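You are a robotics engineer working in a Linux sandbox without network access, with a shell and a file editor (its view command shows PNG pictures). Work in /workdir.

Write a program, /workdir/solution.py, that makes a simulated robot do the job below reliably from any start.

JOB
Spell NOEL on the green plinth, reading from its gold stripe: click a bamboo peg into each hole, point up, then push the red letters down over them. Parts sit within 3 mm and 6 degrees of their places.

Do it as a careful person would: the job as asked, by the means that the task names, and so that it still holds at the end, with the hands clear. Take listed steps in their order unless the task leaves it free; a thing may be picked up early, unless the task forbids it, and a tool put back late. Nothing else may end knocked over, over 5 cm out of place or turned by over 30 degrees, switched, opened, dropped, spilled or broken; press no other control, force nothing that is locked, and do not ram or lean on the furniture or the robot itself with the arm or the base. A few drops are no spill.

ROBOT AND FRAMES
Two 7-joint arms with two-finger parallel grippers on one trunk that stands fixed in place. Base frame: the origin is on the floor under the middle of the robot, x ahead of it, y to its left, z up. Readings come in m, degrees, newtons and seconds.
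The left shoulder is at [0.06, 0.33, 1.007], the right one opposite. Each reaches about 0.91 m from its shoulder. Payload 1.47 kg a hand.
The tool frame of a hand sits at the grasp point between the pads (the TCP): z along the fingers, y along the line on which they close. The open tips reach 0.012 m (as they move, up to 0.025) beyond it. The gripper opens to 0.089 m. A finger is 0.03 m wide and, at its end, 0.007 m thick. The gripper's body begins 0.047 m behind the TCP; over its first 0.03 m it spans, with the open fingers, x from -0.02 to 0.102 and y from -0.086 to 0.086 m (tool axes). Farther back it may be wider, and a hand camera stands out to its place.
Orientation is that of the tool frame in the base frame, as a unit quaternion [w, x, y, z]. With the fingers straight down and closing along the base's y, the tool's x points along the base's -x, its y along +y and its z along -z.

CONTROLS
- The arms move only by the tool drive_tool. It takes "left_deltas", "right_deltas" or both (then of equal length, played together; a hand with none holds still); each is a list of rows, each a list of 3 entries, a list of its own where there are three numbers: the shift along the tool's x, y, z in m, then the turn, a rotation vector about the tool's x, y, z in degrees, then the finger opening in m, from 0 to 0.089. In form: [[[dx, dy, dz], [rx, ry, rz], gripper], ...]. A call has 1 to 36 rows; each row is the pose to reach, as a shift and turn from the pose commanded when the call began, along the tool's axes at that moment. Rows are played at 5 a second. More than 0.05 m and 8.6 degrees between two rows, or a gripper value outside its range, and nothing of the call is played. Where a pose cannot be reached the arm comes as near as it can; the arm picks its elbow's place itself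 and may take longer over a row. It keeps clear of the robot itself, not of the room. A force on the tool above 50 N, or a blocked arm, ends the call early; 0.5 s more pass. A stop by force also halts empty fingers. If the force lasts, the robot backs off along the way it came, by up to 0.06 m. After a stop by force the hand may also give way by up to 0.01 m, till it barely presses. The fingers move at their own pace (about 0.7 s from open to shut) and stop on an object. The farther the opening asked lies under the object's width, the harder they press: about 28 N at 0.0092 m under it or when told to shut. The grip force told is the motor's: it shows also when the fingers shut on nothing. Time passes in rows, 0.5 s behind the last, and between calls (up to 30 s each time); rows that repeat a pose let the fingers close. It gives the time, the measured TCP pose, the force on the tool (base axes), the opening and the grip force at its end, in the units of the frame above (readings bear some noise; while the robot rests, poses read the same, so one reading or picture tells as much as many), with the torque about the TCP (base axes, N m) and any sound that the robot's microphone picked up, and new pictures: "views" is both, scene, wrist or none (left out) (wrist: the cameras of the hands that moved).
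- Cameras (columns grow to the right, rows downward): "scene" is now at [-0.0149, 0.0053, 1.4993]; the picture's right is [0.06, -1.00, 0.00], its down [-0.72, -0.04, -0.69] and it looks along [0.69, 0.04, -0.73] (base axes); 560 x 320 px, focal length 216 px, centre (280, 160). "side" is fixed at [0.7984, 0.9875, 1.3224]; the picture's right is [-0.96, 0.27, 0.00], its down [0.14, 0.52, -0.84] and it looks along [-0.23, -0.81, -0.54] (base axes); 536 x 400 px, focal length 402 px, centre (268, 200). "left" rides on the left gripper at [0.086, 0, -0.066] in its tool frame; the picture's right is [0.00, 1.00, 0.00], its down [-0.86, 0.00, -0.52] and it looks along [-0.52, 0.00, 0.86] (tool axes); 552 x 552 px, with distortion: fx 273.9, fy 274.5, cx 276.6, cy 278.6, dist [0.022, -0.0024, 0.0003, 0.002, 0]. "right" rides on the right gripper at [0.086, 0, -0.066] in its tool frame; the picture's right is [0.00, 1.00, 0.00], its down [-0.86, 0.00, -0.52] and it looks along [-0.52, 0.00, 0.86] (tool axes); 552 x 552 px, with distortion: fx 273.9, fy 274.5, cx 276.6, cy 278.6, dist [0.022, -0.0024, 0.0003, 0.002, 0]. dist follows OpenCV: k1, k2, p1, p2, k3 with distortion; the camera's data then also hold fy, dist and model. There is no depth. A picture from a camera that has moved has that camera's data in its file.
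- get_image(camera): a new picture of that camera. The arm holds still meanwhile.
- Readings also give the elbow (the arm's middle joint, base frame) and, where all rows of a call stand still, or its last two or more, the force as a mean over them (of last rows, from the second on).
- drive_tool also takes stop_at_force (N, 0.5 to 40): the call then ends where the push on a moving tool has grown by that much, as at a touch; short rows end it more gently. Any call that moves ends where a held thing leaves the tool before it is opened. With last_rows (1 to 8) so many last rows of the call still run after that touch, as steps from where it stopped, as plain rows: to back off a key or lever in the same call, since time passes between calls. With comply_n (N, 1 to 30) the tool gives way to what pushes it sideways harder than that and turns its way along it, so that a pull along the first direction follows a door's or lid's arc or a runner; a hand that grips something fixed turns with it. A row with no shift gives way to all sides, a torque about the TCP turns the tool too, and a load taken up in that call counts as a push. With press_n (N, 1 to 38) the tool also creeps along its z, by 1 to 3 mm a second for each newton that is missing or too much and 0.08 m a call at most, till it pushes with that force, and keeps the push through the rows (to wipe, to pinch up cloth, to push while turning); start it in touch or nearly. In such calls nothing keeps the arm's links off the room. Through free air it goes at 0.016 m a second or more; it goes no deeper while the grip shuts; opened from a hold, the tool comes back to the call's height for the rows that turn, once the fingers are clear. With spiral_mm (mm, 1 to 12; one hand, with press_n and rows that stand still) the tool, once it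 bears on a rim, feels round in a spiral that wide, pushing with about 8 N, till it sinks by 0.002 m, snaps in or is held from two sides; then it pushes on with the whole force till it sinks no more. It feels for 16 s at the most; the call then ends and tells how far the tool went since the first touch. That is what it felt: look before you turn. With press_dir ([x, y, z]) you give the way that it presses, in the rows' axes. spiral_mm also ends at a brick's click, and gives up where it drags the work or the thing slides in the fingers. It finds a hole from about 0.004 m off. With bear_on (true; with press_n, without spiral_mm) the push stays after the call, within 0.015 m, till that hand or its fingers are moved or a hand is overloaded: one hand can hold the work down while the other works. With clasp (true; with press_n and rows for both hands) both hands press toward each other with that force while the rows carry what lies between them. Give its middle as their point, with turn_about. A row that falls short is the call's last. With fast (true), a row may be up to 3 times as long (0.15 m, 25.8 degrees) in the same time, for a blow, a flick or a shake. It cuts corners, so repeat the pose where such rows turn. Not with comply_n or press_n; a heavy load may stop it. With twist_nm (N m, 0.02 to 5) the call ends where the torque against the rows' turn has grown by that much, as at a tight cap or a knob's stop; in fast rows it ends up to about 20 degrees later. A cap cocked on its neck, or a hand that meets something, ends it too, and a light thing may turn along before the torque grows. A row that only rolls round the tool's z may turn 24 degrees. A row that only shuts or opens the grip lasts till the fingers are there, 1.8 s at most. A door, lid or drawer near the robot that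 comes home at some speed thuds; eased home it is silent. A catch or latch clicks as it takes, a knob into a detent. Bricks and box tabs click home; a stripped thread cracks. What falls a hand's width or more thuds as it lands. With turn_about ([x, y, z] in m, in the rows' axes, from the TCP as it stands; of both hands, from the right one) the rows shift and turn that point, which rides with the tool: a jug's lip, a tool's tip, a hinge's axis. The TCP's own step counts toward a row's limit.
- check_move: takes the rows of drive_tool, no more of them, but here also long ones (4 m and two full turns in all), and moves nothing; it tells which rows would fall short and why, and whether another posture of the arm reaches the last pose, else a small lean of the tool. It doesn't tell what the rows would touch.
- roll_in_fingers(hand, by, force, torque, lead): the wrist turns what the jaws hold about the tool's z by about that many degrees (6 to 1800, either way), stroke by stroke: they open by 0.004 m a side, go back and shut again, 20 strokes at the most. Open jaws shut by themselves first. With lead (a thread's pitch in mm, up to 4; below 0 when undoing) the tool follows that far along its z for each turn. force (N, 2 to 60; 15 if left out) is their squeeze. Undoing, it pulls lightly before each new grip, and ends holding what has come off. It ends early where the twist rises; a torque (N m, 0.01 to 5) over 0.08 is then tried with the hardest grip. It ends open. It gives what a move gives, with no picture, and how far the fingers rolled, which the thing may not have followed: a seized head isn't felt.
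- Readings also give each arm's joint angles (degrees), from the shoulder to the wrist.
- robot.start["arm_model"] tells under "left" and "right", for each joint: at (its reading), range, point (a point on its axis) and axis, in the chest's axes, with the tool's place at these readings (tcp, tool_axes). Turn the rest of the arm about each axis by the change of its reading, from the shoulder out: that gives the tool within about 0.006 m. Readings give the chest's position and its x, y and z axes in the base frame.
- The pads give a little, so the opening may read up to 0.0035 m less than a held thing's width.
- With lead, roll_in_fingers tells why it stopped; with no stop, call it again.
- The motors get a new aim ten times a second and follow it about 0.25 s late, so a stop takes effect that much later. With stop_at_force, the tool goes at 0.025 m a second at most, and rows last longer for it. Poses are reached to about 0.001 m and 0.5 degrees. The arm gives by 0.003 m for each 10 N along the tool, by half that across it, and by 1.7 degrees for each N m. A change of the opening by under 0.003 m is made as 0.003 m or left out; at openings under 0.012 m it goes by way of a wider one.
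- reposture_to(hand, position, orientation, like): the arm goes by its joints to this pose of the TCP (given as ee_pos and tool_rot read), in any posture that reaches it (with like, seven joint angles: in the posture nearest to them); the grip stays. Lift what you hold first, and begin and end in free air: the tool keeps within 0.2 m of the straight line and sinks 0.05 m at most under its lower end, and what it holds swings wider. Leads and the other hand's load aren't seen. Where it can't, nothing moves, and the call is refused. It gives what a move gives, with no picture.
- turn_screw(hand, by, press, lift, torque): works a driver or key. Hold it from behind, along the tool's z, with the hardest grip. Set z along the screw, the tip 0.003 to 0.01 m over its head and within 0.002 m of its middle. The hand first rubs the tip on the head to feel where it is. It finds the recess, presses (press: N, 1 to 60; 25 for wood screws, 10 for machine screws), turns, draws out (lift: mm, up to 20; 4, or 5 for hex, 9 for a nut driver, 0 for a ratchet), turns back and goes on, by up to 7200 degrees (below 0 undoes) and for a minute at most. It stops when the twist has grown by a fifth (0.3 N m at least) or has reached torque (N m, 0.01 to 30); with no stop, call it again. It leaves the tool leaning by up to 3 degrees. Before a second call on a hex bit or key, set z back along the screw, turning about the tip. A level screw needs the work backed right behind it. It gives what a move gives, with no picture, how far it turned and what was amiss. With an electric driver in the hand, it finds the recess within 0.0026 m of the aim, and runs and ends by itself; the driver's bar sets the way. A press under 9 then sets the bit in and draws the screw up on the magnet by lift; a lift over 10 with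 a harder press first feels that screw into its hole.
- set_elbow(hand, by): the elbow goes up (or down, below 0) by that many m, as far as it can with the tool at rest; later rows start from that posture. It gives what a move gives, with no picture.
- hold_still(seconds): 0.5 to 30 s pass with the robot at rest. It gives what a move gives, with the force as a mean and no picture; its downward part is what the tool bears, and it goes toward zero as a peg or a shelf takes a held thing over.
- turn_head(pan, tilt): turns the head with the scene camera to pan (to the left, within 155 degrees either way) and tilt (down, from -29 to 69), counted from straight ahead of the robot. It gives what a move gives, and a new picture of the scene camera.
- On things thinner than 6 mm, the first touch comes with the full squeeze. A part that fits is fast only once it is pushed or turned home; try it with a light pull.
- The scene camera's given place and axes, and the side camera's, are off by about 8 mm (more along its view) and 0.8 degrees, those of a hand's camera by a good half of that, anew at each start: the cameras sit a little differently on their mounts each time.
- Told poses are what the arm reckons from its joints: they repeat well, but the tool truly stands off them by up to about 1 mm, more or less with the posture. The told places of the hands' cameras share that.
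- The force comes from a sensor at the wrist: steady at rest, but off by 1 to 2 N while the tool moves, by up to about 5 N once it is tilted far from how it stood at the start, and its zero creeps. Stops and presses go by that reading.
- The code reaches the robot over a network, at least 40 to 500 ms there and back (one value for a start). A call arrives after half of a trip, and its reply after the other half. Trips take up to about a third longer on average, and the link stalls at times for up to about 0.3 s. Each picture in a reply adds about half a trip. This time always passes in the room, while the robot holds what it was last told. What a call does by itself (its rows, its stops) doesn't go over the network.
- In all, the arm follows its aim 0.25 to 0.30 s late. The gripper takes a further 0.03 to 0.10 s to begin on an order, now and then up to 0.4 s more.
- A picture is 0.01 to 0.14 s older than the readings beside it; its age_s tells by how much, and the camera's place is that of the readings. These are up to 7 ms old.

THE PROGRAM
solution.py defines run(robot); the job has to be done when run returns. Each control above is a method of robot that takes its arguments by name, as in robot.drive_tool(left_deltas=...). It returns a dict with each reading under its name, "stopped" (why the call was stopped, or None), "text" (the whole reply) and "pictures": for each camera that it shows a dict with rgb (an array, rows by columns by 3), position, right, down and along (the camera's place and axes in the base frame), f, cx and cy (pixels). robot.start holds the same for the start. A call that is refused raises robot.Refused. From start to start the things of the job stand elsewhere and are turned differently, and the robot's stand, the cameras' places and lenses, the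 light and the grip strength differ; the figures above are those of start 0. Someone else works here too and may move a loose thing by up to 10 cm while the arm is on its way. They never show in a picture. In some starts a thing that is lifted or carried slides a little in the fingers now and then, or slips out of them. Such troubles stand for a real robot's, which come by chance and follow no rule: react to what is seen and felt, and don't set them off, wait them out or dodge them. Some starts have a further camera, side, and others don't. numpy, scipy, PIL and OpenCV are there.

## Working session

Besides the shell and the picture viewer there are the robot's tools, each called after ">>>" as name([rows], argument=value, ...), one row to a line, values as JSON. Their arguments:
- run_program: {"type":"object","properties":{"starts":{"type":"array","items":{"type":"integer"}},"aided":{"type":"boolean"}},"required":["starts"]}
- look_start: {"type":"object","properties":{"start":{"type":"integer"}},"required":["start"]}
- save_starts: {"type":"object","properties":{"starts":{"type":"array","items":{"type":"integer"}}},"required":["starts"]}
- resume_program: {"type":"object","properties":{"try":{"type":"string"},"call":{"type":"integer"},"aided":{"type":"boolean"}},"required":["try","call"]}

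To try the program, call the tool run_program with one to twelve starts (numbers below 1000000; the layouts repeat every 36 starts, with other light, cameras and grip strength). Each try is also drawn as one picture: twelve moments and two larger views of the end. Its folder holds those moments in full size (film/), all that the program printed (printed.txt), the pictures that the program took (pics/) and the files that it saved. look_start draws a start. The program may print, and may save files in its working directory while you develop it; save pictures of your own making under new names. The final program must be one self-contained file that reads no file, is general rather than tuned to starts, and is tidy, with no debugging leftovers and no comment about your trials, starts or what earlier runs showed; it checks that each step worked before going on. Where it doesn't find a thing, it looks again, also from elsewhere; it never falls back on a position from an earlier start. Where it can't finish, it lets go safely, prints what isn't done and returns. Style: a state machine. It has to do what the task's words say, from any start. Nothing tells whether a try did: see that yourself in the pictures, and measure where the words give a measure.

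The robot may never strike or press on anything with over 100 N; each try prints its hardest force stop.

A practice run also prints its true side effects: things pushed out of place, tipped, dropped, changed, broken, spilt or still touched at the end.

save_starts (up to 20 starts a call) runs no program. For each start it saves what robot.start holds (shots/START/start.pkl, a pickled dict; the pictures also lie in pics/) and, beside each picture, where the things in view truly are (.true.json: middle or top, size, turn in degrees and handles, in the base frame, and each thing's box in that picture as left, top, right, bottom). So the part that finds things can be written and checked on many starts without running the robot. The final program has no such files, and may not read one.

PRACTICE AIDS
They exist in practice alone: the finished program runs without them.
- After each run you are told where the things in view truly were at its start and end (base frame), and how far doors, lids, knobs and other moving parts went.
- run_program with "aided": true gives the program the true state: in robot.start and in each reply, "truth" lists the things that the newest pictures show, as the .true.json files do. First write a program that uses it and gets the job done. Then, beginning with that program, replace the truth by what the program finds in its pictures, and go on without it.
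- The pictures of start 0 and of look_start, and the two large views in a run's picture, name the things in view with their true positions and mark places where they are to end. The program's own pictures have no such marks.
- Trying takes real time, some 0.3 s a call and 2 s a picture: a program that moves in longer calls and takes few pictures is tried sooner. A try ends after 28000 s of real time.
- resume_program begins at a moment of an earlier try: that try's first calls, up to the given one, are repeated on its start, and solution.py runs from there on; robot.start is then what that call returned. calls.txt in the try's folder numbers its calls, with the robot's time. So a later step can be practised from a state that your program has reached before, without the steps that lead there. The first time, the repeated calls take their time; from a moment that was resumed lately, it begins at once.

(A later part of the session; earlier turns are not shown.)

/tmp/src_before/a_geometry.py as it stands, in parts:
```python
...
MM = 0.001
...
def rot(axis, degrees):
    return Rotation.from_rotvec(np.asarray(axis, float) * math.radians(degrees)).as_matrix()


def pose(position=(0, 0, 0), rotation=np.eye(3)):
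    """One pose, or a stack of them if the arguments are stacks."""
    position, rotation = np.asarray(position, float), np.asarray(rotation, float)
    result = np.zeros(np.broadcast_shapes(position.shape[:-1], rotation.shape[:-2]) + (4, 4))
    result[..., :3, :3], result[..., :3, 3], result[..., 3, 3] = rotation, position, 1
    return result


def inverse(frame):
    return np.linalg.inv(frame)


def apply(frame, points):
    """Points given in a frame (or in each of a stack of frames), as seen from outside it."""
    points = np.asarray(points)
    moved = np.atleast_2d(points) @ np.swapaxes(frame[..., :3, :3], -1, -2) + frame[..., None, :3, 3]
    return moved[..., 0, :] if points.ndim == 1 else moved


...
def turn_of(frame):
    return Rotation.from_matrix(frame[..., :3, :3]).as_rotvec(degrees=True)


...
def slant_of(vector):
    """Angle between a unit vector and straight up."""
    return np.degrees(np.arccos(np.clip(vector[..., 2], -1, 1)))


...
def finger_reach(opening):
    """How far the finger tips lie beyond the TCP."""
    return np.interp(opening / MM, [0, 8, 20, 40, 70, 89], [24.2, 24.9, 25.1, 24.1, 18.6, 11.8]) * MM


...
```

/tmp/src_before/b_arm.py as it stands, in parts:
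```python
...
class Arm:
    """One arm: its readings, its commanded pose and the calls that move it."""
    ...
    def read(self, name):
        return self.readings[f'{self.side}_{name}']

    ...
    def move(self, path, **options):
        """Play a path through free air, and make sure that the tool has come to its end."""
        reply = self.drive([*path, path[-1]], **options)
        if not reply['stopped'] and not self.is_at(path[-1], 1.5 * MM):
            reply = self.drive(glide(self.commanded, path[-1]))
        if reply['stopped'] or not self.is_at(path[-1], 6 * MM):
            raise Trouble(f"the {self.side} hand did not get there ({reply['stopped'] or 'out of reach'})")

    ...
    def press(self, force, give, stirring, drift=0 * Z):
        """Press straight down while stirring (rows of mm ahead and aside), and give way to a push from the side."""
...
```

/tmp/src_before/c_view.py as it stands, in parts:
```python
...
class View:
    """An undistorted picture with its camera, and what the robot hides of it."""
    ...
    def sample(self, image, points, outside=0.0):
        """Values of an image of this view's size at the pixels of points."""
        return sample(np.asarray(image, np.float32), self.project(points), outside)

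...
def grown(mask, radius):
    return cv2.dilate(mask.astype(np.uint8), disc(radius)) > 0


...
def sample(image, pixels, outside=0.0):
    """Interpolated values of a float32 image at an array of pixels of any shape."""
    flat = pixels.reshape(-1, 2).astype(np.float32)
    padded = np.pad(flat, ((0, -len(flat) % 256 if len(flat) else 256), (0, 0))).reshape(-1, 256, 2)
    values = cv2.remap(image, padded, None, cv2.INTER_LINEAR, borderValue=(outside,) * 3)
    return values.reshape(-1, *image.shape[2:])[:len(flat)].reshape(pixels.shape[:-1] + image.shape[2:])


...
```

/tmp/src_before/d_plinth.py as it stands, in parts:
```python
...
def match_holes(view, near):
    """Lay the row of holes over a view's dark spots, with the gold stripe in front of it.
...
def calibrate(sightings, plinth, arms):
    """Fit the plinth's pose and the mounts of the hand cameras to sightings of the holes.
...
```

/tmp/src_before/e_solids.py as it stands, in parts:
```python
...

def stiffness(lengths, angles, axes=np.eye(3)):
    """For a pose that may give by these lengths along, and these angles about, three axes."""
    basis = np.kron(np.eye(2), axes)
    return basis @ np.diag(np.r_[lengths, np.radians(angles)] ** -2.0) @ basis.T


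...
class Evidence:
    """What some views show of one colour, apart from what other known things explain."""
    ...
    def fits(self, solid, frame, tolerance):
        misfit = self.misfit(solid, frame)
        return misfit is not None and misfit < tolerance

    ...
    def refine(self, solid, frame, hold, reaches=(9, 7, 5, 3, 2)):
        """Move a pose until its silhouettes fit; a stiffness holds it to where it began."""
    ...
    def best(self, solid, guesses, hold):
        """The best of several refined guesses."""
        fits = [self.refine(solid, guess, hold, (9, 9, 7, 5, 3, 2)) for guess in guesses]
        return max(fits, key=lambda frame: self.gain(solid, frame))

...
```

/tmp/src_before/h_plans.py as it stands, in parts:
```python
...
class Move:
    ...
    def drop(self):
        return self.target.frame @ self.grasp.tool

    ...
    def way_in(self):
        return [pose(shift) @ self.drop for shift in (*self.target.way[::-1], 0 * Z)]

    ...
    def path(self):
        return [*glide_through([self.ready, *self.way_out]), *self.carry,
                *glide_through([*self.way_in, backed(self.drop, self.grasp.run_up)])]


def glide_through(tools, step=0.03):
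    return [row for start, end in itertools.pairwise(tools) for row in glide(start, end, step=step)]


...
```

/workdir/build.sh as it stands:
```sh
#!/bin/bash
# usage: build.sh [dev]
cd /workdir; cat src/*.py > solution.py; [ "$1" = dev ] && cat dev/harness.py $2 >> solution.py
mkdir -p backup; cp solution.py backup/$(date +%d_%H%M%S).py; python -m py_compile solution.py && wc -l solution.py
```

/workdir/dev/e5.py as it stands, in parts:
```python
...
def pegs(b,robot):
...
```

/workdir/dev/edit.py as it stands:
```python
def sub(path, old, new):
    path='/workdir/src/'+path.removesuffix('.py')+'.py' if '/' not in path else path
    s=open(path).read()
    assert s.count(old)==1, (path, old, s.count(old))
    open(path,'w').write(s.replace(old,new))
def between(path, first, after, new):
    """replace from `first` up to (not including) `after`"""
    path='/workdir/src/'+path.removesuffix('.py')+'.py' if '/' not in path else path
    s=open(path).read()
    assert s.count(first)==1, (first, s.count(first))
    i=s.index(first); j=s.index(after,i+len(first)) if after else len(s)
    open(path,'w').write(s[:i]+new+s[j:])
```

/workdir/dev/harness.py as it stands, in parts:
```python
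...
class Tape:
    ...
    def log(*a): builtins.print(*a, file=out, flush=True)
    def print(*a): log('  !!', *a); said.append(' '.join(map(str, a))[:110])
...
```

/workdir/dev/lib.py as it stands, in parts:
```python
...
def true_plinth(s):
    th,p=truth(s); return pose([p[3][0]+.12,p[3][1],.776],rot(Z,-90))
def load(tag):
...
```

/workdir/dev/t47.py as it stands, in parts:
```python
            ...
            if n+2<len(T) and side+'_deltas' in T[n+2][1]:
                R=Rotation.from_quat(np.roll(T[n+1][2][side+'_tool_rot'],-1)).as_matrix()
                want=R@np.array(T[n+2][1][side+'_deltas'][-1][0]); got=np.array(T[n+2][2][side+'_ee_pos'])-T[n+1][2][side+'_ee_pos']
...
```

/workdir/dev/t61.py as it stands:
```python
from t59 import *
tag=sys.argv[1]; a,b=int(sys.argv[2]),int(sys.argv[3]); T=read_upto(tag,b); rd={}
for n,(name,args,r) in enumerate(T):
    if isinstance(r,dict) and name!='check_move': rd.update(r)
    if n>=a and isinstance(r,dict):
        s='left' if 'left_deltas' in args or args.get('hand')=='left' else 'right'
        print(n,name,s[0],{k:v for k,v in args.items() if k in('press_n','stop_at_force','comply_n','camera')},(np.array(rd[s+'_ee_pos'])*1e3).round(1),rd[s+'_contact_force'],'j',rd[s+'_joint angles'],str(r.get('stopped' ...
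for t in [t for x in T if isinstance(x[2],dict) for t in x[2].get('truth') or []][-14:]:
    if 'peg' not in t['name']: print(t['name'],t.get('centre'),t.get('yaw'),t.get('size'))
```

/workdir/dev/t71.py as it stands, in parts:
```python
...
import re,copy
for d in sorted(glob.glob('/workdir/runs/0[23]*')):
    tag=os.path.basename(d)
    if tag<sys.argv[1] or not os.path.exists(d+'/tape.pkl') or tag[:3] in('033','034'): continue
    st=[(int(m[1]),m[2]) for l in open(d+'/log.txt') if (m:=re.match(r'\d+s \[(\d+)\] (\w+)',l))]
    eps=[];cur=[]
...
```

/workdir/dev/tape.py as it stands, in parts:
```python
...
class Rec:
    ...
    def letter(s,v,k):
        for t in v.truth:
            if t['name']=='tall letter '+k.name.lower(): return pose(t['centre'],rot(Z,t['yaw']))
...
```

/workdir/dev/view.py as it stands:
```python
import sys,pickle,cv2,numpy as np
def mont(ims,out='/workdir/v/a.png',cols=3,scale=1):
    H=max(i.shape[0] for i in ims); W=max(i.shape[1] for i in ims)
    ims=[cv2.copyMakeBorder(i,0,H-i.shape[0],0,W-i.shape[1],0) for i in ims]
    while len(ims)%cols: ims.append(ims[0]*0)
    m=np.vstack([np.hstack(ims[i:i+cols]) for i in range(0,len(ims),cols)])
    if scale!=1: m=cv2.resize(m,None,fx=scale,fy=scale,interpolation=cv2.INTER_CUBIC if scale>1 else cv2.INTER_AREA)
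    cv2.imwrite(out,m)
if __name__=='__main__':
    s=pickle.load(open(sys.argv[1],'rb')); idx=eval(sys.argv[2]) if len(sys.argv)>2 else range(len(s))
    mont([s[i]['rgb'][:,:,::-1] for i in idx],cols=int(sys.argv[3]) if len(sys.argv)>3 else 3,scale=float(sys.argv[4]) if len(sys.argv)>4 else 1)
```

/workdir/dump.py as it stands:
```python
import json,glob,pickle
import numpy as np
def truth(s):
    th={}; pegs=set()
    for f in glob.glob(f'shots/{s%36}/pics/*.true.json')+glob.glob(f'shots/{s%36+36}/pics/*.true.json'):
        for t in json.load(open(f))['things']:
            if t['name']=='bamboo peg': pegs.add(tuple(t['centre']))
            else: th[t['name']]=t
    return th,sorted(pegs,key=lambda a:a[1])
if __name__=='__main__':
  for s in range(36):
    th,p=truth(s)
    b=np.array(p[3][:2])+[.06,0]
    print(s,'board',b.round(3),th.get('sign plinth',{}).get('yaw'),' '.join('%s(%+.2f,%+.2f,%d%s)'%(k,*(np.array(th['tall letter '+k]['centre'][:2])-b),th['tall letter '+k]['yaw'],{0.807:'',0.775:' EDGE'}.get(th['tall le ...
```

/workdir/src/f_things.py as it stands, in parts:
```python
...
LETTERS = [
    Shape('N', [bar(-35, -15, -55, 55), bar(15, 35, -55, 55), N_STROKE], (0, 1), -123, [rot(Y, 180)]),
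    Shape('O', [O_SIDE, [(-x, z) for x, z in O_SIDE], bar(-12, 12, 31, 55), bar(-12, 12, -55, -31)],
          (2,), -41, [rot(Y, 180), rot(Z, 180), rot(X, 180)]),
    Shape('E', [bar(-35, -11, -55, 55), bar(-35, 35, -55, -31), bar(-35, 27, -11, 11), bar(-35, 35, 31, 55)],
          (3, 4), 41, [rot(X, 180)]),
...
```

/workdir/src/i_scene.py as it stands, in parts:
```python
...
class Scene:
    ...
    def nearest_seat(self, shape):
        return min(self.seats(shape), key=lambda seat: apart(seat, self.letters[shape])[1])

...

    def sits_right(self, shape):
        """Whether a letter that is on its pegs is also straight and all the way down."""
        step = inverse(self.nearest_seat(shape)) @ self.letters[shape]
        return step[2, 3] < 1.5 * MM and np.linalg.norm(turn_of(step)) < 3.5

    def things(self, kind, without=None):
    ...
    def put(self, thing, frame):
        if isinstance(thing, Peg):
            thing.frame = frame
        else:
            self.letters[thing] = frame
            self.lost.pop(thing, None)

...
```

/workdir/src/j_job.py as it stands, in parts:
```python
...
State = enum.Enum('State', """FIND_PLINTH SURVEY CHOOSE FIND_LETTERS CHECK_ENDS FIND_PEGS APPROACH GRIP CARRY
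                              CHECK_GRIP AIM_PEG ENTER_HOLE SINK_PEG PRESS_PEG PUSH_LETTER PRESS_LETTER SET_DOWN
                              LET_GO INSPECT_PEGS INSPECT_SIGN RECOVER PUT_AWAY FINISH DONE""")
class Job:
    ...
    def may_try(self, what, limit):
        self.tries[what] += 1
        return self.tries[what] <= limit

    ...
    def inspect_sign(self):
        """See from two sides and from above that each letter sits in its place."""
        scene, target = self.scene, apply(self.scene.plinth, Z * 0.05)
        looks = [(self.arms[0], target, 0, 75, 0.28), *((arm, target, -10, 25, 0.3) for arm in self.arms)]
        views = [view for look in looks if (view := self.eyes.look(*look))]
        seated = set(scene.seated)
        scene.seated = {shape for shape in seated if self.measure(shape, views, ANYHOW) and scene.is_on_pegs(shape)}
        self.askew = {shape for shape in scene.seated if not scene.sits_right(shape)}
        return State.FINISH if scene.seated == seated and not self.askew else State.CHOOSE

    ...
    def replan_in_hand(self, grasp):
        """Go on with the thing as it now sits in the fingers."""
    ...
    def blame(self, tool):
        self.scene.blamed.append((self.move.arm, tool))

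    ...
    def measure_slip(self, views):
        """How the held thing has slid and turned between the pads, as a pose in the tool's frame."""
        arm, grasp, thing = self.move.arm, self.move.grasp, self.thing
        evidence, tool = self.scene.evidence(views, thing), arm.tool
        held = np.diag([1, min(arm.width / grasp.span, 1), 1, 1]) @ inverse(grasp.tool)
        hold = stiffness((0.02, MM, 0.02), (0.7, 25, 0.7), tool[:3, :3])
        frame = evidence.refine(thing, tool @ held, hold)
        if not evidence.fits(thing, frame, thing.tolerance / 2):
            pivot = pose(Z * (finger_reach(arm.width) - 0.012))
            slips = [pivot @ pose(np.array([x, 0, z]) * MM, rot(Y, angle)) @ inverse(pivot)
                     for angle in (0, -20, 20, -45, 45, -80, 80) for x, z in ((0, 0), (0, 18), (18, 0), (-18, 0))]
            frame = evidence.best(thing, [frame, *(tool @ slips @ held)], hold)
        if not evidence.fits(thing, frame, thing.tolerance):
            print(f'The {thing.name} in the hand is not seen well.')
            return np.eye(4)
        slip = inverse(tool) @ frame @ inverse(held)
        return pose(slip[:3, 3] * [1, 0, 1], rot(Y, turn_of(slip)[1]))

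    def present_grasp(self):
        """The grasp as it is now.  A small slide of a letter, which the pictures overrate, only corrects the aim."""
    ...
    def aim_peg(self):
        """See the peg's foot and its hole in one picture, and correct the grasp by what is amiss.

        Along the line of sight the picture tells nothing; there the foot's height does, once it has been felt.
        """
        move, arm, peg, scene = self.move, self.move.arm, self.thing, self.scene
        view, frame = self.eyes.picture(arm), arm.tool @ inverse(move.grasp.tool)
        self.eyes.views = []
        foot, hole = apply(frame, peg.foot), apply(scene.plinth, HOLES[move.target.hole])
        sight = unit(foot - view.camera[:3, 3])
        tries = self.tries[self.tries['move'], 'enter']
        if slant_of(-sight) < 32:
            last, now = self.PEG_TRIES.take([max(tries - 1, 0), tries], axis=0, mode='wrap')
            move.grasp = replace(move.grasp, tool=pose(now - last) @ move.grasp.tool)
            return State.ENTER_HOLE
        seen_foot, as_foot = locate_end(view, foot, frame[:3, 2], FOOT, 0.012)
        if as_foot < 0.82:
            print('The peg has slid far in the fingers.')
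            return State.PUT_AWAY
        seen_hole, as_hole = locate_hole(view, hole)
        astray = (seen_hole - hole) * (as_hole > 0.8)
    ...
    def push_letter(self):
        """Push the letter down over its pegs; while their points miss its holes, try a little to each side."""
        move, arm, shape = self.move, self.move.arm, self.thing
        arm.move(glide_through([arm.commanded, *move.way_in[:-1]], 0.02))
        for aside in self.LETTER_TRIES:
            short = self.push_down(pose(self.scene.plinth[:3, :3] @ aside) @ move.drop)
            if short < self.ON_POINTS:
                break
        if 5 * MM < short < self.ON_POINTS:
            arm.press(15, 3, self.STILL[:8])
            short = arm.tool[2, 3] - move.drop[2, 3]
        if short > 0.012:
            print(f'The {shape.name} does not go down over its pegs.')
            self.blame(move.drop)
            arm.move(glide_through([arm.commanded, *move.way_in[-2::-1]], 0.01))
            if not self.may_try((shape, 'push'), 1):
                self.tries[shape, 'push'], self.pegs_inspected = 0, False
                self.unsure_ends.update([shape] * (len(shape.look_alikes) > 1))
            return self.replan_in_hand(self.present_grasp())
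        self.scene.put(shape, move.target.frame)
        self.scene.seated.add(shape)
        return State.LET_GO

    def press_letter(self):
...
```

View /tmp/a.png

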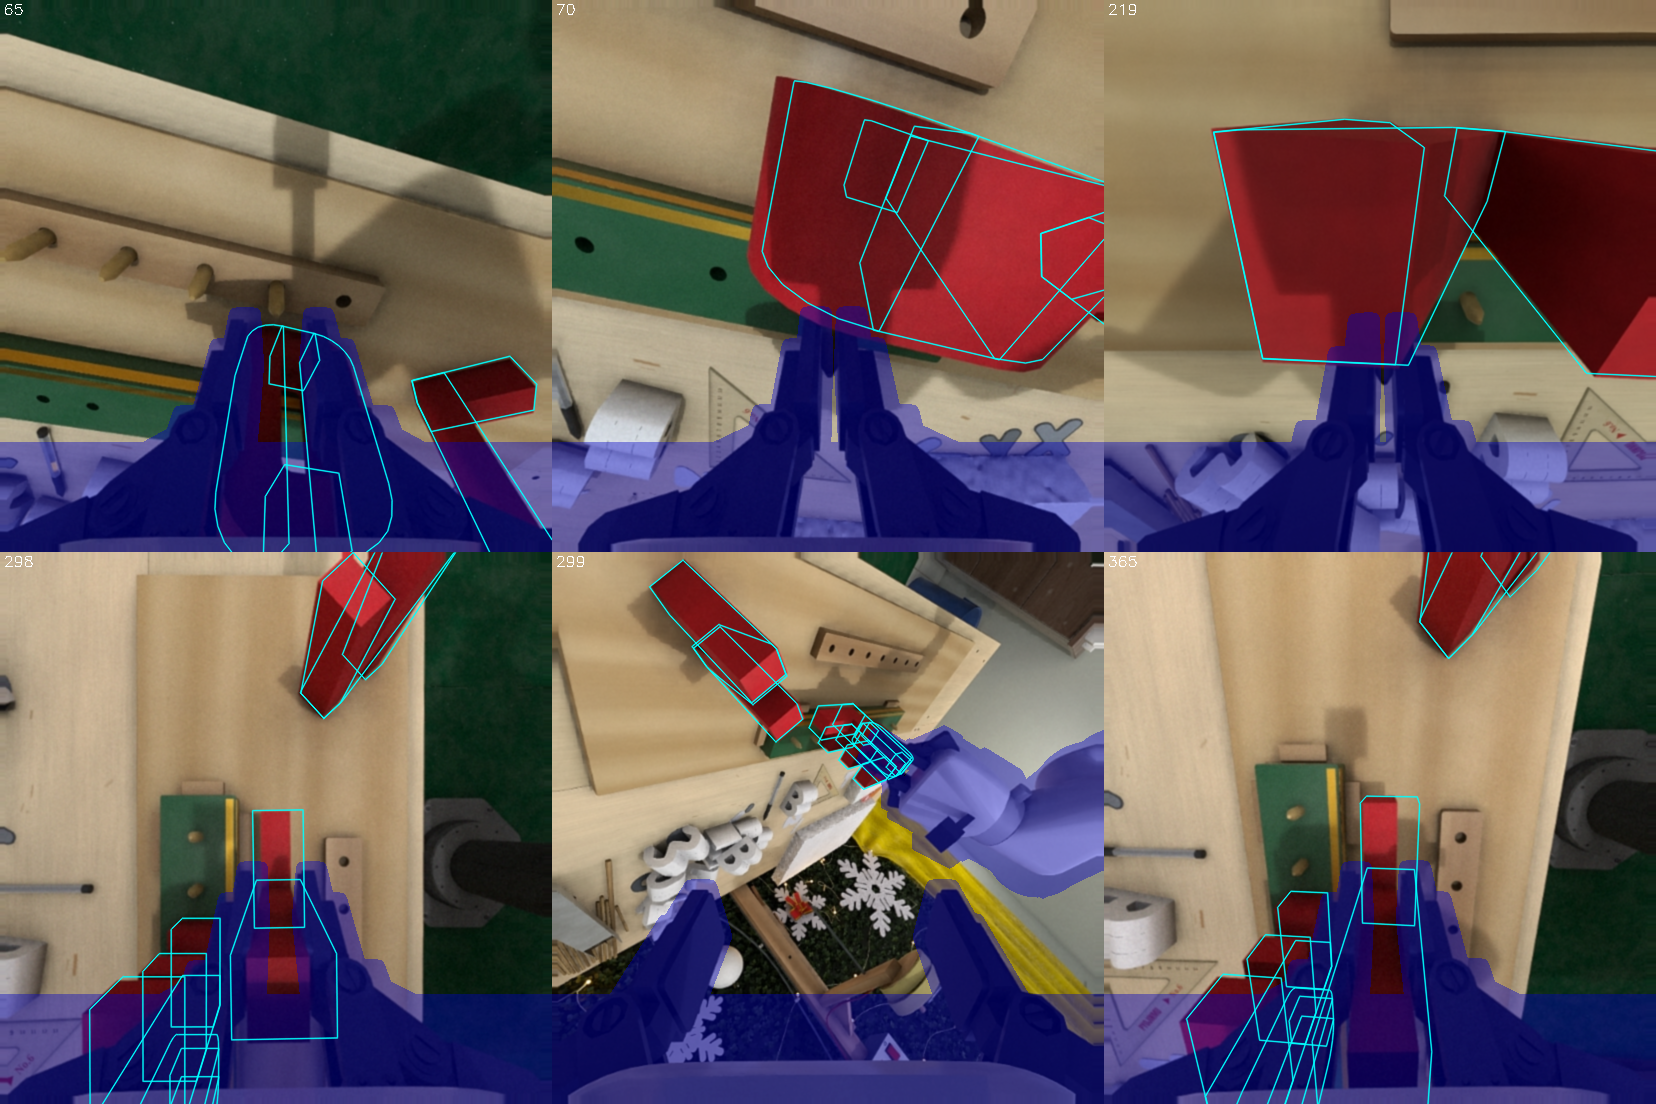

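```bash
cd /workdir; python3 - <<'E'
import re,glob,numpy as np
rows=[]
for f in sorted(glob.glob('runs/0[23]*/log.txt')):
    if f[5:8]<'027': continue
    L=open(f).read().split('\n'); mv='';n=0; first=False
    for i,l in enumerate(L):
        if 'MOVE' in l: mv=l.split()
        if re.match(r'\d+s \[\d+\] GRIP',l): first=True
        if (m:=re.match(r'\d+s \[(\d+)\]',l)): n=int(m[1])
        m=re.search(r'slip foot (\[.*?\]) angle (\S+) fit err (\[.*?\]).*nominal err (\[.*?\])',l)
        if m and first:
            first=False
            s,fe,ne=(np.array(eval(m[k])) for k in(1,3,4)); rows.append((f[5:-8].replace('start',''),n,mv[1],mv[3]+mv[4]+mv[5],s,float(m[2]),fe,ne,'slid' in L[i+1]))
print(len(rows))
N=np.linalg.norm
for r in rows:
    if r[8] or N(r[7])>5: print(r[0],r[1],r[2],r[3],'slip',r[4],r[5],'fit',r[6],'nom',r[7],'SLID'*r[8])
q=[r for r in rows if not r[8] and N(r[7])<=5]
for k in 'NOEL':
    a=[r for r in q if r[2]==k]; print(k,len(a),'slip rms',np.sqrt(np.mean([r[4]**2 for r in a],0)).round(1),'fit',np.sqrt(np.mean([r[6]**2 for r in a],0)).round(1),'nom',np.sqrt(np.mean([r[7]**2 for r in a],0)).round(1))
E
grep -c "does not go down" runs/03[0128]*/log.txt runs/02[789]*/log.txt | grep -v ":0"
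```

```text
373
029_12 324 E W12/121> slip [ 0.9 -1.5 -7.4] -2.5 fit [ 1.2 -0.8 -0.6] nom [0.4 0.6 4.4] SLID
029_22 326 O W45/69> slip [ 4.6  7.8 -4.9] 1.0 fit [0.9 0.6 0.1] nom [-3.2 -6.3  5. ] SLID
029_22 346 O 0/138>0/105 slip [ -0.   -7.  -53.8] -11.1 fit [ 0.1 -0.4 -0.4] nom [ 0.  -4.  54.4] SLID
029_25 301 N 15/47>15/-86 slip [ 0.  -0.4 -6.4] 1.0 fit [ 0.3  1.7 -1.7] nom [0.3 1.2 4.7] SLID
029_25 344 O 74/-112>15/-72 slip [ 0.   3.5 -5.4] -4.1 fit [-0.3  0.5 -2.6] nom [-0.3  0.9  2.9] SLID
029_26 350 O W29/-71> slip [ 1.8 -3.  -2.3] 0.6 fit [-0.9  0.5  2.4] nom [-2.3  3.   4.7] 
029_34 1056 N 27/93>30/91 slip [ -0.   -0.4 -14.1] 1.0 fit [-0.4 -0.5  0.3] nom [-0.4  0.9 14.5] SLID
029_5 298 N 15/126>15/94 slip [  0.   21.5 -53.4] 1.1 fit [0.2 1.7 1.2] nom [  0.2 -18.7  54.6] SLID
030_21 422 L 44/79>45/89 slip [ 0.1  6.  -1.7] 1.9 fit [-0.1  2.3 -0.8] nom [-0.2 -1.9  1. ] SLID
030_24 364 N W14/37> slip [ 1.  -1.8  1.4] 0.3 fit [-8.3 -4.2  1.4] nom [-9.3 -2.6  0. ] 
030_27 282 N 30/5>30/-84 slip [ 0.   2.4 -5.8] -3.0 fit [-0.1  1.7 -1.7] nom [-0.1  2.1  4.2] SLID
030_27 335 L 14/-52>15/-56 slip [  0.   -1.2 -20.8] -8.5 fit [-0.2  1.8 -0.7] nom [-0.2 11.2 20.7] SLID
030_27 357 L 14/-111>15/72 slip [ -0.1  -1.  -55.1] -0.9 fit [-0.   0.5  2.5] nom [ 0.   0.7 57.6] SLID
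030_28 277 L 0/-9>0/-62 slip [ 0.  -4.7  4.3] -1.4 fit [ 1.5 -2.   3.2] nom [ 1.4  4.  -1.1] SLID
031_11 330 O W15/15> slip [-36.6  -0.   -3.6] -49.2 fit [0.6 0.9 0.6] nom [-4.4  0.8 23.4] SLID
031_11 388 N 0/-61>0/-67 slip [  0.9  -1.6 -18.5] 2.0 fit [0.1 0.2 6.8] nom [ 0.2  0.1 25.3] SLID
031_14 281 O 0/-4>0/-58 slip [ 0.   6.2 -3.3] 1.0 fit [ 0.2  3.8 -2.1] nom [ 0.2 -3.3  1.1] SLID
031_2 347 E W32/112> slip [ 6.7 -0.  -0.4] 2.1 fit [-0.3 -0.1 -0.4] nom [-5.1 -0.   0. ] SLID
031_9 345 L W15/93> slip [ 12.2   0.  -10.5] 3.1 fit [ 1.5 -0.6  0.8] nom [-7.8 -0.7 11.4] SLID
032_10 351 O W29/22> slip [ 4.6  2.7 -1.5] -1.3 fit [-0.2  0.2 -0.8] nom [-4.8 -2.5  1.9] 
032_22 304 O W15/-6> slip [ 0.   4.1 -1.3] -2.5 fit [ 0.2 -0.3  1. ] nom [ 0.2 -4.3  4.7] 
032_22 319 O W45/69> slip [ 2.7  4.6 -3.2] 1.5 fit [1.4 0.7 0. ] nom [-0.5 -2.7  3.2] SLID
032_26 326 O W29/-4> slip [ 0.  -3.3 -4.4] 1.7 fit [-0.1 -0.2  1.6] nom [-0.1  3.1  4.4] 
032_26 340 O W29/-75> slip [ 1.6 -2.8 -2.4] 1.0 fit [-1.   0.3  2.5] nom [-2.1  2.2  4.9] 
032_31 248 O 0/125>0/106 slip [-0.   5.3  2.4] -2.3 fit [0.2 1.4 2.3] nom [ 0.3 -6.1  0. ] 
032_31 339 N W0/-90> slip [ 0.  -0.3 -4.5] 1.8 fit [-0.2  1.3  0.7] nom [-0.2 -0.1  5.2] 
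032_35 319 O W45/-106> slip [ 0.6  1.  -5. ] -1.5 fit [-0.   0.1  0.1] nom [0.1 0.4 5.1] 
032_35 336 O 0/-26>0/-64 slip [0.  1.2 0.1] -5.1 fit [ 0.2 -3.5  0.5] nom [0.2 0.1 0.6] SLID
032_5 251 O 30/115>30/97 slip [-0.  -2.3 -8.4] -5.7 fit [ 0.3  1.9 -0.4] nom [ 0.3 -1.2  8.3] SLID
038_123 297 L 29/58>30/-66 slip [-0.   5.4 -4.5] -0.7 fit [-0.7  5.5 -3.5] nom [-0.7  0.8  1. ] SLID
038_123 364 L 14/-58>15/-60 slip [ 0.4  3.9 -4.9] 1.4 fit [ 0.2  3.5 -3.3] nom [-0.2 -1.7  1.6] SLID
038_127 339 L 29/-99>59/93 slip [ -0.  -11.8   5.7] -0.6 fit [-0.1  1.   0.4] nom [-0.1 12.2 -5.4] SLID
038_129 278 E 15/74>15/-49 slip [-18.2  10.8 -29.8] -7.4 fit [-3.7  5.8  8.8] nom [ 8.4 -1.4 38.9] SLID
038_129 332 E W34/146> slip [-4.8 -8.4 -0.7] -6.9 fit [ 3.4 -3.6 -1. ] nom [ 4.9 -1.   0.1] SLID
038_129 352 E 29/-51>31/79 slip [ 0.5 -8.5 -2.7] -3.9 fit [-0.3 -3.4 -2.8] nom [-0.8  1.4  0.1] SLID
038_129 504 L 44/24>45/88 slip [ 0.5 -7.4 -5.7] -5.0 fit [ 0.4 -2.6 -5.2] nom [-0.1  0.   0.7] SLID
038_131 359 L 15/67>15/-55 slip [-0.   2.5 -7.5] -1.3 fit [-0.4  0.1  0.2] nom [-0.4 -1.2  7.7] SLID
038_142 432 N W0/132> slip [ 0.8  1.5 -4.8] 1.5 fit [-0.4 -2.2 -0.4] nom [-0.5 -2.5  4.5] 
N 109 slip rms [0.4 1.3 2. ] fit [0.8 1.2 1.5] nom [0.7 1.2 1.6]
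O 69 slip rms [0.6 1.7 1.9] fit [0.5 1.3 1.3] nom [0.7 1.4 1.5]
E 87 slip rms [0.7 1.6 2. ] fit [0.6 1.4 1.4] nom [0.6 1.3 1.2]
L 70 slip rms [0.9 1.4 1.7] fit [0.9 1.4 1.2] nom [0.5 1.1 1.1]
runs/038_start123/log.txt:3
runs/029_start13/log.txt:1
runs/029_start21/log.txt:6
runs/029_start25/log.txt:1
```

```bash
cd /workdir/dev; df -h /workdir | tail -1; cat tape.py
```

```text
/dev/vda        252G   24G   59G  29% /
from lib import *
def read(tag):
    f=open(glob.glob(f'/workdir/runs/{tag}/tape.pkl')[0],'rb'); T=[]
    while True:
        try: T.append(pickle.load(f))
        except EOFError: return T
class Rec:
    def __init__(s,tag,upto=10**6):
        s.T=read(tag); rd=dict(s.T[0][2]); s.arms=[Arm(None,rd,h) for h in('left','right')]; s.V={}; s.rd=rd
        for n,(name,args,r) in enumerate(s.T[:upto+1]):
            if isinstance(r,dict) and name!='check_move': rd.update(r)
            if name=='get_image':
                a=s.arms[args['camera']=='right']; v=View(r['pictures'][a.side],s.arms,a); v.truth=r.get('truth',[]); v.n=n; v.tools=[x.tool for x in s.arms]; v.widths=[x.width for x in s.arms]; s.V[n]=v
        s.TP=true_plinth(int(tag.split('start')[1])); V=list(s.V.values())[:12]
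        s.S=[(v,*m[:2]) for v in V if (m:=match_holes(v,s.TP))]; s.P,s.res=calibrate(s.S,s.TP,s.arms); [v.recalibrated() for v in V]
    def letter(s,v,k):
        for t in v.truth:
            if t['name']=='tall letter '+k.name.lower(): return pose(t['centre'],rot(Z,t['yaw']))
def tile(v,c,r,things=(),chan=None,size=260):
    im,M=crop(v,c,r,size)
    if chan:
        a=cv2.warpAffine(getattr(v,chan),M,(size,size)); im=cv2.cvtColor((128+120*a).astype(np.uint8),cv2.COLOR_GRAY2BGR)
    for k,f,col in things:
        for piece in k.pieces:
            p=v.project(apply(f,piece))@M[:,:2].T+M[:,2]; cv2.polylines(im,[cv2.convexHull(np.rint(p*16).astype(np.int32))],True,col,1,cv2.LINE_AA,4)
    cv2.putText(im,str(getattr(v,'n','')),(3,14),0,.5,(255,255,255),1); return im
```

```bash
cd /workdir/dev; mkdir -p ../slips; cat > t77.py <<'E'
# cut first CHECK_GRIP samples of upright letters out of the tapes
from tape import *
import re,copy
for d in sorted(glob.glob('/workdir/runs/0[23]*'))[int(sys.argv[1])::2]:
    tag=os.path.basename(d)
    if tag[:3] not in('029','030','031','032','038') or not os.path.exists(d+'/tape.pkl'): continue
    R=Rec(tag); L=open(d+'/log.txt').read().split('\n'); out=[]; grip=None
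    for i,l in enumerate(L):
        if 'MOVE' in l: mv=l.split()
        if (m:=re.match(r'\d+s \[(\d+)\] (\w+)',l)):
            n=int(m[1])
            if m[2]=='GRIP': grip=n; pick=None
            if m[2]=='CARRY' and grip and pick is None: pick=n
            if m[2]=='CHECK_GRIP' and grip and mv[1] in 'NOEL' and 'slip foot' in L[i+1] and mv[3]!='W':
                k=LETTERS['NOEL'.index(mv[1])]; s=mv[2]=='right'; av=R.V[max(x for x in R.V if x<=grip)]; grip=None
                t0=[t for t in av.truth if t['name']=='tall letter '+k.name.lower()]
                V=[R.V[n+1],R.V[n+2]]; t1=[t for v in V for t in v.truth if t['name']=='tall letter '+k.name.lower()]
                if not t0 or not t1 or t0[0]['tilt']>0: continue
                r=R.T[pick][2]; w,x,y,z=r[mv[2]+'_tool_rot']; tool0=pose(r[mv[2]+'_ee_pos'],Rotation.from_quat([x,y,z,w]).as_matrix())
                g=inverse(R.letter(av,k))@tool0
                others={o.name:f for o in LETTERS if o is not k for v in V if (f:=R.letter(v,o)) is not None}
                W=[]
                for v in V:
                    w=copy.copy(v); red=np.float16(v.red); w.__dict__={a:b for a,b in v.__dict__.items() if a not in('hidden','bamboo','pale','green','wood','yellow','rgb')}; w.red=red; W.append(w)
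                out.append(dict(id=f"{tag.replace('start','')}_{n}",k=k.name,V=W,own=int(s),g=g,tool=V[0].tools[s],width=V[0].widths[s],truth=t1[0],others=others))
    for a in R.arms: a.readings={}
    pickle.dump(out,open(f'/workdir/slips/{tag}.pkl','wb'))
E
(python3 t77.py 0 & python3 t77.py 1; wait) 2>&1 | tail; ls ../slips | wc -l; du -sh ../slips
```

```text
Shell command timed out.
Tool interaction exceeded 880.0 seconds.
```

```bash

```

```text
(no output)
```

```bash
pkill -f t77.py; cd /workdir; ls slips | wc -l; du -sh slips; free -g | head -2
```

```text
7
39M	slips
               total        used        free      shared  buff/cache   available
Mem:               3           0           3           0           0           3
```

```bash
cd /workdir/dev; cat > t77.py <<'E'
# cut first CHECK_GRIP samples of upright letters out of the tapes (streaming)
from lib import *
import re,copy,gc
def stream(d):
    f=open(d+'/tape.pkl','rb')
    while True:
        try: yield pickle.load(f)
        except EOFError: return
def letter(truth,k):
    for t in truth:
        if t['name']=='tall letter '+k.name.lower(): return t
P=lambda t:pose(t['centre'],rot(Z,t['yaw']))
for d in sorted(glob.glob('/workdir/runs/0[23]*'))[::-1]:
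    tag=os.path.basename(d)
    if tag[:3] not in('029','030','031','032','038') or not os.path.exists(d+'/tape.pkl') or os.path.exists(f'/workdir/slips/{tag}.pkl'): continue
    L=open(d+'/log.txt').read().split('\n'); jobs=[]; grip=None
    for i,l in enumerate(L):
        if 'MOVE' in l: mv=l.split()
        if (m:=re.match(r'\d+s \[(\d+)\] (\w+)',l)):
            n=int(m[1])
            if m[2]=='GRIP': grip=n; pick=None
            if m[2]=='CARRY' and grip and pick is None: pick=n
            if m[2]=='CHECK_GRIP' and grip:
                if mv[1] in 'NOEL' and 'slip foot' in L[i+1] and mv[3]!='W': jobs.append((LETTERS['NOEL'.index(mv[1])],int(mv[2]=='right'),grip,pick,n))
                grip=None
    V={}; TR={}; tools={}; first=[]
    for n,(name,args,r) in enumerate(stream(d)):
        if n==0: rd=dict(r); arms=[Arm(None,rd,h) for h in('left','right')]
        if isinstance(r,dict) and name!='check_move': rd.update(r)
        tools[n]=[a.tool for a in arms]
        if name=='get_image':
            TR[n]=r.get('truth',[])
            if len(first)<12 or any(n-j[4] in(1,2) for j in jobs):
                a=arms[args['camera']=='right']; v=V[n]=View(r['pictures'][a.side],arms,a); v.widths=[x.width for x in arms]
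                if len(first)<12: first.append(v)
    TP=true_plinth(int(tag.split('start')[1])%36); calibrate([(v,*m[:2]) for v in first if (m:=match_holes(v,TP))],TP,arms); out=[]
    for k,s,grip,pick,n in jobs:
        t0=letter(TR[max(x for x in TR if x<=grip)],k); tr=TR[n+1]+TR[n+2]; t1=letter(tr,k)
        if not t0 or not t1 or t0['tilt']>0: continue
        W=[]
        for v in (V[n+1],V[n+2]):
            w=copy.copy(v); red=np.float16(v.red); w.__dict__={a:b for a,b in v.__dict__.items() if a not in('hidden','bamboo','pale','green','wood','yellow','rgb')}; w.red=red; W.append(w)
        out.append(dict(id=f"{tag.replace('start','')}_{n}",k=k.name,V=W,own=s,g=inverse(P(t0))@tools[pick][s],tool=tools[n][s],width=W[0].widths[s],truth=t1,
                        others={o.name:P(t) for o in LETTERS if o is not k and (t:=letter(tr,o))}))
    for a in arms: a.readings={}
    pickle.dump(out,open(f'/workdir/slips/{tag}.pkl','wb')); print(tag,len(out),flush=True); del V,first,out; gc.collect()
E
timeout 400 python3 t77.py 2>&1 | tail -4; ls ../slips | wc -l
```

```text
029_start35 4
029_start34 7
029_start32 5
029_start25 2
60
```

```bash
cd /workdir/dev; cat > t78.py <<'E'
# priors for the slide estimate
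from lib import *
S=[s for f in sorted(glob.glob('/workdir/slips/*.pkl')) for s in pickle.load(open(f,'rb'))]; print(len(S))
def about(K,r):
    J=np.eye(6); J[:3,3:]=np.cross(np.eye(3),r).T
    return J.T@K@J
def prior(name,tool,held,width):
    base=stiffness((0.02,MM,0.02),(0.7,25,0.7),tool[:3,:3])
    if name=='old': return base
    h,v,a=name; r=apply(tool,Z*(finger_reach(width)-.015))-(tool@held)[:3,3]
    return stiffness((1,MM,1),(0.7,a,0.7),tool[:3,:3])+about(stiffness((h*MM,h*MM,v*MM),(1e3,)*3),r)
names=['old',(6,20,25),(4,20,25),(3,20,25),(4,10,10),(2,10,10)]; E={n:[] for n in names}; N=[]
for s in S:
    k=LETTERS['NOEL'.index(s['k'])]
    for v in s['V']: v.red=np.float32(v.red)
    ev=Evidence(s['V'],'red',[(LETTERS['NOEL'.index(o)],f) for o,f in s['others'].items()])
    tool=s['tool']; held=np.diag([1,min(s['width']/.03,1),1,1])@inverse(s['g']); c=np.array(s['truth']['centre'])
    def err(fr):
        slip=inverse(tool)@fr@inverse(held); slip=pose(slip[:3,3]*[1,0,1],rot(Y,turn_of(slip)[1])); f=tool@slip@inverse(s['g'])
        return np.r_[(f[:3,3]-c)*1e3, (apply(f,k.foot)-c)[:2]*1e3 if s['truth']['tilt']<=1 else [np.nan]*2, abs(slant_of(f[:3,2])-s['truth']['tilt'])]
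    N.append(err(tool@held))
    for n in names:
        hold=prior(n,tool,held,s['width']); fr=ev.refine(k,tool@held,hold)
        if not ev.fits(k,fr,.04):
            pivot=pose(Z*(finger_reach(s['width'])-0.012))
            slips=[pivot@pose(np.array([x,0,z])*MM,rot(Y,a))@inverse(pivot) for a in(0,-20,20,-45,45,-80,80) for x,z in((0,0),(0,18),(18,0),(-18,0))]
            fr=ev.best(k,[fr,*(tool@slips@held)],hold)
        E[n].append(err(fr if ev.fits(k,fr,.08) else tool@held))
N=np.array(N); d=np.linalg.norm(N[:,:3],axis=1); big=d>5
pickle.dump((E,N,[s['id'] for s in S]),open('/tmp/t78.pkl','wb'))
for n,e in [('nominal',N),*E.items()]:
    e=np.array(e); h=np.linalg.norm(e[:,:2],axis=1); f=np.linalg.norm(e[:,3:5],axis=1)
    print(str(n).ljust(12),'quiet h rms %.2f max %.1f | z rms %.2f | foot rms %.2f >3: %d max %.1f | ang %.2f'%(np.sqrt((h[~big]**2).mean()),h[~big].max(),np.sqrt((e[~big,2]**2).mean()),np.sqrt(np.nanmean(f[~big]**2)),(f[~big]>3).sum(),np.nanmax(f[~big]),np.sqrt((e[~big,5]**2).mean())),'| big',np.linalg.norm(e[big,:3],axis=1).round(0).astype(int).tolist())
E
timeout 550 python3 t78.py
```

```text
252
nominal      quiet h rms 1.55 max 4.3 | z rms 0.59 | foot rms 2.84 >3: 14 max 13.9 | ang 1.81 | big [54, 6, 56, 23, 56, 5, 25, 5, 8, 37, 7]
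old          quiet h rms 2.02 max 8.5 | z rms 1.58 | foot rms 3.32 >3: 23 max 22.2 | ang 2.25 | big [1, 2, 2, 2, 3, 2, 7, 4, 2, 5, 1]
(6, 20, 25)  quiet h rms 1.89 max 8.0 | z rms 1.58 | foot rms 3.26 >3: 22 max 21.1 | ang 2.19 | big [1, 2, 2, 3, 3, 2, 7, 3, 2, 4, 1]
(4, 20, 25)  quiet h rms 1.80 max 8.3 | z rms 1.55 | foot rms 3.29 >3: 21 max 21.8 | ang 2.16 | big [1, 2, 2, 3, 3, 3, 7, 3, 2, 4, 1]
(3, 20, 25)  quiet h rms 1.72 max 8.3 | z rms 1.53 | foot rms 3.28 >3: 21 max 21.9 | ang 2.14 | big [1, 2, 2, 3, 3, 3, 6, 3, 1, 4, 1]
(4, 10, 10)  quiet h rms 1.73 max 5.6 | z rms 1.50 | foot rms 3.03 >3: 20 max 16.4 | ang 2.02 | big [1, 2, 3, 3, 4, 3, 10, 3, 1, 5, 1]
(2, 10, 10)  quiet h rms 1.88 max 11.5 | z rms 1.47 | foot rms 3.46 >3: 20 max 27.2 | ang 2.28 | big [1, 2, 3, 4, 4, 3, 10, 5, 1, 5, 1]
```

```bash
cd /workdir/dev; python3 - <<'E'
import pickle,numpy as np
E,N,ids=pickle.load(open('/tmp/t78.pkl','rb'))
h=lambda e:np.linalg.norm(e[:2])
for i,n in enumerate(ids):
    if h(E['old'][i])>3.5: print(n.ljust(13),'nom %.1f'%h(N[i]),' '.join('%.1f'%h(e[i]) for e in E.values()))
E
```

```text
029_22_291    nom 4.2 4.2 4.2 4.2 4.2 4.2 4.2
029_34_469    nom 1.4 4.4 4.0 3.6 3.1 3.6 2.4
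030_34_391    nom 1.7 3.6 3.4 3.1 2.8 3.1 2.3
031_14_281    nom 0.8 3.7 2.0 1.2 0.6 1.3 0.1
031_15_395    nom 1.1 3.9 3.6 3.2 2.5 3.1 1.7
032_22_283    nom 3.3 8.5 8.0 8.3 8.3 3.3 10.7
032_29_290    nom 4.3 5.7 5.1 5.7 5.5 5.6 5.1
032_32_297    nom 1.8 4.8 3.6 2.6 2.3 2.6 1.9
038_114_291   nom 1.6 4.3 2.9 2.4 2.1 2.3 1.7
038_123_297   nom 1.4 4.8 4.0 3.1 2.7 3.1 2.1
038_123_364   nom 1.9 4.7 3.6 2.8 3.2 3.9 2.3
038_129_288   nom 7.7 4.9 4.1 3.8 3.7 3.8 4.0
038_129_352   nom 2.1 3.6 3.5 3.4 3.3 3.4 3.0
038_129_471   nom 1.4 3.8 3.4 3.0 2.6 2.9 2.0
038_135_454   nom 4.2 4.2 4.2 4.2 4.2 4.2 4.2
038_142_522   nom 3.5 4.0 3.9 3.8 3.7 3.8 3.7
```

```bash
cd /workdir/dev && cat > p.py <<'E'
from edit import *
between('e_solids.py','def stiffness(','FAST =','''def stiffness(lengths, angles, axes=np.eye(3), pivot=0 * Z):
    """For a pose that may give by these lengths along, and these angles about, three axes through a pivot."""
    lever = np.eye(6)
    lever[:3, 3:] = np.cross(np.eye(3), pivot).T
    basis = np.kron(np.eye(2), axes.T) @ lever
    return basis.T @ np.diag(np.r_[lengths, np.radians(angles)] ** -2.0) @ basis


''')
sub('j_job.py','''        """How the held thing has slid and turned between the pads, as a pose in the tool's frame."""''',
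'''        """How the held letter has moved between the pads, in the tool's frame; a slide is most likely downward."""''')
sub('j_job.py','''        hold = stiffness((0.02, MM, 0.02), (0.7, 25, 0.7), tool[:3, :3])
''','''        pivot = pose(Z * (finger_reach(arm.width) - 0.012))
        hold = (stiffness((1, MM, 1), (0.7, 25, 0.7), tool[:3, :3])
                + stiffness((4 * MM, 4 * MM, 0.02), (180,) * 3, pivot=(tool @ (pivot - held))[:3, 3]))
''')
sub('j_job.py','''            pivot = pose(Z * (finger_reach(arm.width) - 0.012))
            slips''','''            slips''')
sub('i_scene.py','''    def sits_right(self, shape):
        """Whether a letter that is on its pegs is also straight and all the way down."""
        step = inverse(self.nearest_seat(shape)) @ self.letters[shape]
        return step[2, 3] < 1.5 * MM and np.linalg.norm(turn_of(step)) < 3.5
''','''    def sits_right(self, shape, height, angle):
        """Whether a letter that is on its pegs is also all the way down and straight, within these limits."""
        step = inverse(self.nearest_seat(shape)) @ self.letters[shape]
        return step[2, 3] < height and np.linalg.norm(turn_of(step)) < angle
''')
sub('j_job.py','''        """See from two sides and from above that each letter sits in its place."""''',
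'''        """See from two sides and from above that each letter sits in its place; if in doubt, it is trued once."""''')
sub('j_job.py','''        self.askew = {shape for shape in scene.seated if not scene.sits_right(shape)}
''','''        limits = {shape: (2.5 * MM, 4.5) if self.tries[shape, 'truing'] else (1.5 * MM, 3.5) for shape in seated}
        self.askew = {shape for shape in scene.seated if not scene.sits_right(shape, *limits[shape])}
''')
sub('j_job.py','''        Along the line of sight the picture tells nothing; there the foot's height does, once it has been felt.
''','''        Along the line of sight the picture tells nothing; there the foot's height does, once it has been felt.
        If the fingers or a letter hide the foot, the hole is sought by touch alone.
''')
sub('j_job.py','''        if slant_of(-sight) < 32:
''','''        if slant_of(-sight) < 32 or view.sample(grown(view.red > 0, 6), foot) > 0:
''')
sub('j_job.py','''            if short < self.ON_POINTS:
                break
        if 5 * MM < short < self.ON_POINTS:
            arm.press(15, 3, self.STILL[:8])
            short = arm.tool[2, 3] - move.drop[2, 3]
        if short > 0.012:
            print(f'The {shape.name} does not go down over its pegs.')
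            self.blame(move.drop)
            arm.move(glide_through([arm.commanded, *move.way_in[-2::-1]], 0.01))
            if not self.may_try((shape, 'push'), 1):
                self.tries[shape, 'push'], self.pegs_inspected = 0, False
                self.unsure_ends.update([shape] * (len(shape.look_alikes) > 1))
            return self.replan_in_hand(self.present_grasp())
        self.scene.put(shape, move.target.frame)
        self.scene.seated.add(shape)
        return State.LET_GO
''','''            if 5 * MM < short < self.ON_POINTS:
                arm.press(15, 3, self.STILL[:8])
                short = arm.tool[2, 3] - move.drop[2, 3]
            if short < 0.012:
                self.scene.put(shape, move.target.frame)
                self.scene.seated.add(shape)
                return State.LET_GO
        print(f'The {shape.name} does not go down over its pegs.')
        self.blame(move.drop)
        arm.move(glide_through([arm.commanded, *move.way_in[-2::-1]], 0.01))
        if not self.may_try((shape, 'push'), 1):
            self.tries[shape, 'push'], self.pegs_inspected = 0, False
            self.unsure_ends.update([shape] * (len(shape.look_alikes) > 1))
        return self.replan_in_hand(self.present_grasp())
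''')
E
python3 p.py; python3 t61.py 038_start123 302 312 | cut -c1-200 | head -12; grep -h -B1 -A8 "PUSH_LETTER" ../runs/03[0128]*/log.txt | grep -E "^    off" | python3 -c "
import sys,re,numpy as np
z=[eval(re.search(r'\[.*?\]',l)[0])[2] for l in sys.stdin]; print(np.histogram(z,[-30,-10,-5,-2,0,2,4,6,8,10,12,100]))"
```

```text
302 get_image r {'camera': 'right'} [ 579.5 -334.1 1003.9] [-0.5, 0.2, 0.2] j [-16.1, 7.3, -4.8, 114.4, 58.5, 72.8, 115.5]  
303 drive_tool l {} [693.9 -79.9 897.9] [-0.2, 0.0, 0.1] j [25.8, 55.5, -0.3, 51.9, 31.6, 62.1, -76.9]  
304 drive_tool l {} [694.4 -80.  892. ] [0.0, 0.0, 0.2] j [25.8, 55.8, -0.2, 52.2, 31.6, 61.5, -77.2]  
305 drive_tool l {'stop_at_force': 12} [695.3 -80.2 881.3] [-0.4, 0.4, 1.3] j [25.6, 56.3, 0.3, 53.1, 31.6, 59.9, -78.0] row 8 (left hand): the force on the tool changed by as much 
306 drive_tool l {'stop_at_force': 12} [694.9 -79.2 881.3] [0.3, -0.3, 1.6] j [25.2, 56.3, 0.8, 53.2, 31.6, 60.1, -78.0] row 5 (left hand): the force on the tool changed by as much 
307 drive_tool l {'stop_at_force': 12} [695.4 -79.8 881. ] [-0.3, -0.2, 1.3] j [25.3, 56.7, 0.8, 52.4, 31.0, 60.5, -77.3] row 5 (left hand): the force on the tool changed by as much 
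308 drive_tool l {'stop_at_force': 12} [695.2 -79.8 881.1] [0.1, -0.1, 1.2] j [25.2, 56.5, 1.2, 52.9, 30.8, 60.1, -77.4] row 5 (left hand): the force on the tool changed by as much 
309 drive_tool l {'press_n': 15, 'comply_n': 3} [696.2 -80.3 880.9] [-1.3, 0.4, 14.4] j [25.2, 56.9, 1.2, 52.2, 30.6, 60.2, -77.2]  
310 hold_still r {} [ 579.2 -334.1 1004.1] [-0.3, 0.2, 0.4] j [-16.1, 7.3, -4.8, 114.4, 58.5, 72.8, 115.5]  
311 drive_tool l {} [631.3 -79.5 883.9] [-0.1, -0.1, 0.2] j [27.1, 41.4, 2.6, 77.9, 32.6, 50.7, -79.5]  
312 hold_still r {} [ 579.5 -334.  1003.9] [-0.4, 0.2, 0.5] j [-16.1, 7.3, -4.8, 114.4, 58.5, 72.8, 115.5]  
tall letter e [0.694, -0.01, 0.831] -90.0 [0.07, 0.03, 0.11]
(array([ 0,  0,  7, 82, 70, 18,  5,  0,  0,  0,  3]), array([-30, -10,  -5,  -2,   0,   2,   4,   6,   8,  10,  12, 100]))
```

```bash
cd /workdir && ./build.sh && awk 'length>120{print FILENAME": "FNR": "length}' solution.py; python3 -c "
import importlib.util as u
s=u.spec_from_file_location('s','solution.py'); m=u.module_from_spec(s); s.loader.exec_module(m)
import numpy as np
print(np.allclose(m.stiffness((1,2,3),(4,5,6),m.rot(m.Z,30)), np.kron(np.eye(2),m.rot(m.Z,30))@np.diag(np.r_[1,2,3,np.radians([4,5,6])]**-2.)@np.kron(np.eye(2),m.rot(m.Z,30)).T))
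print([st.name for st in m.State if st.name!='DONE' and not hasattr(m.Job,st.name.lower())])"; grep -n -i -E "truth|open\(|pickle|start [0-9]|trial|debug|TODO" solution.py
```

```text
2504 solution.py
True
[]
```

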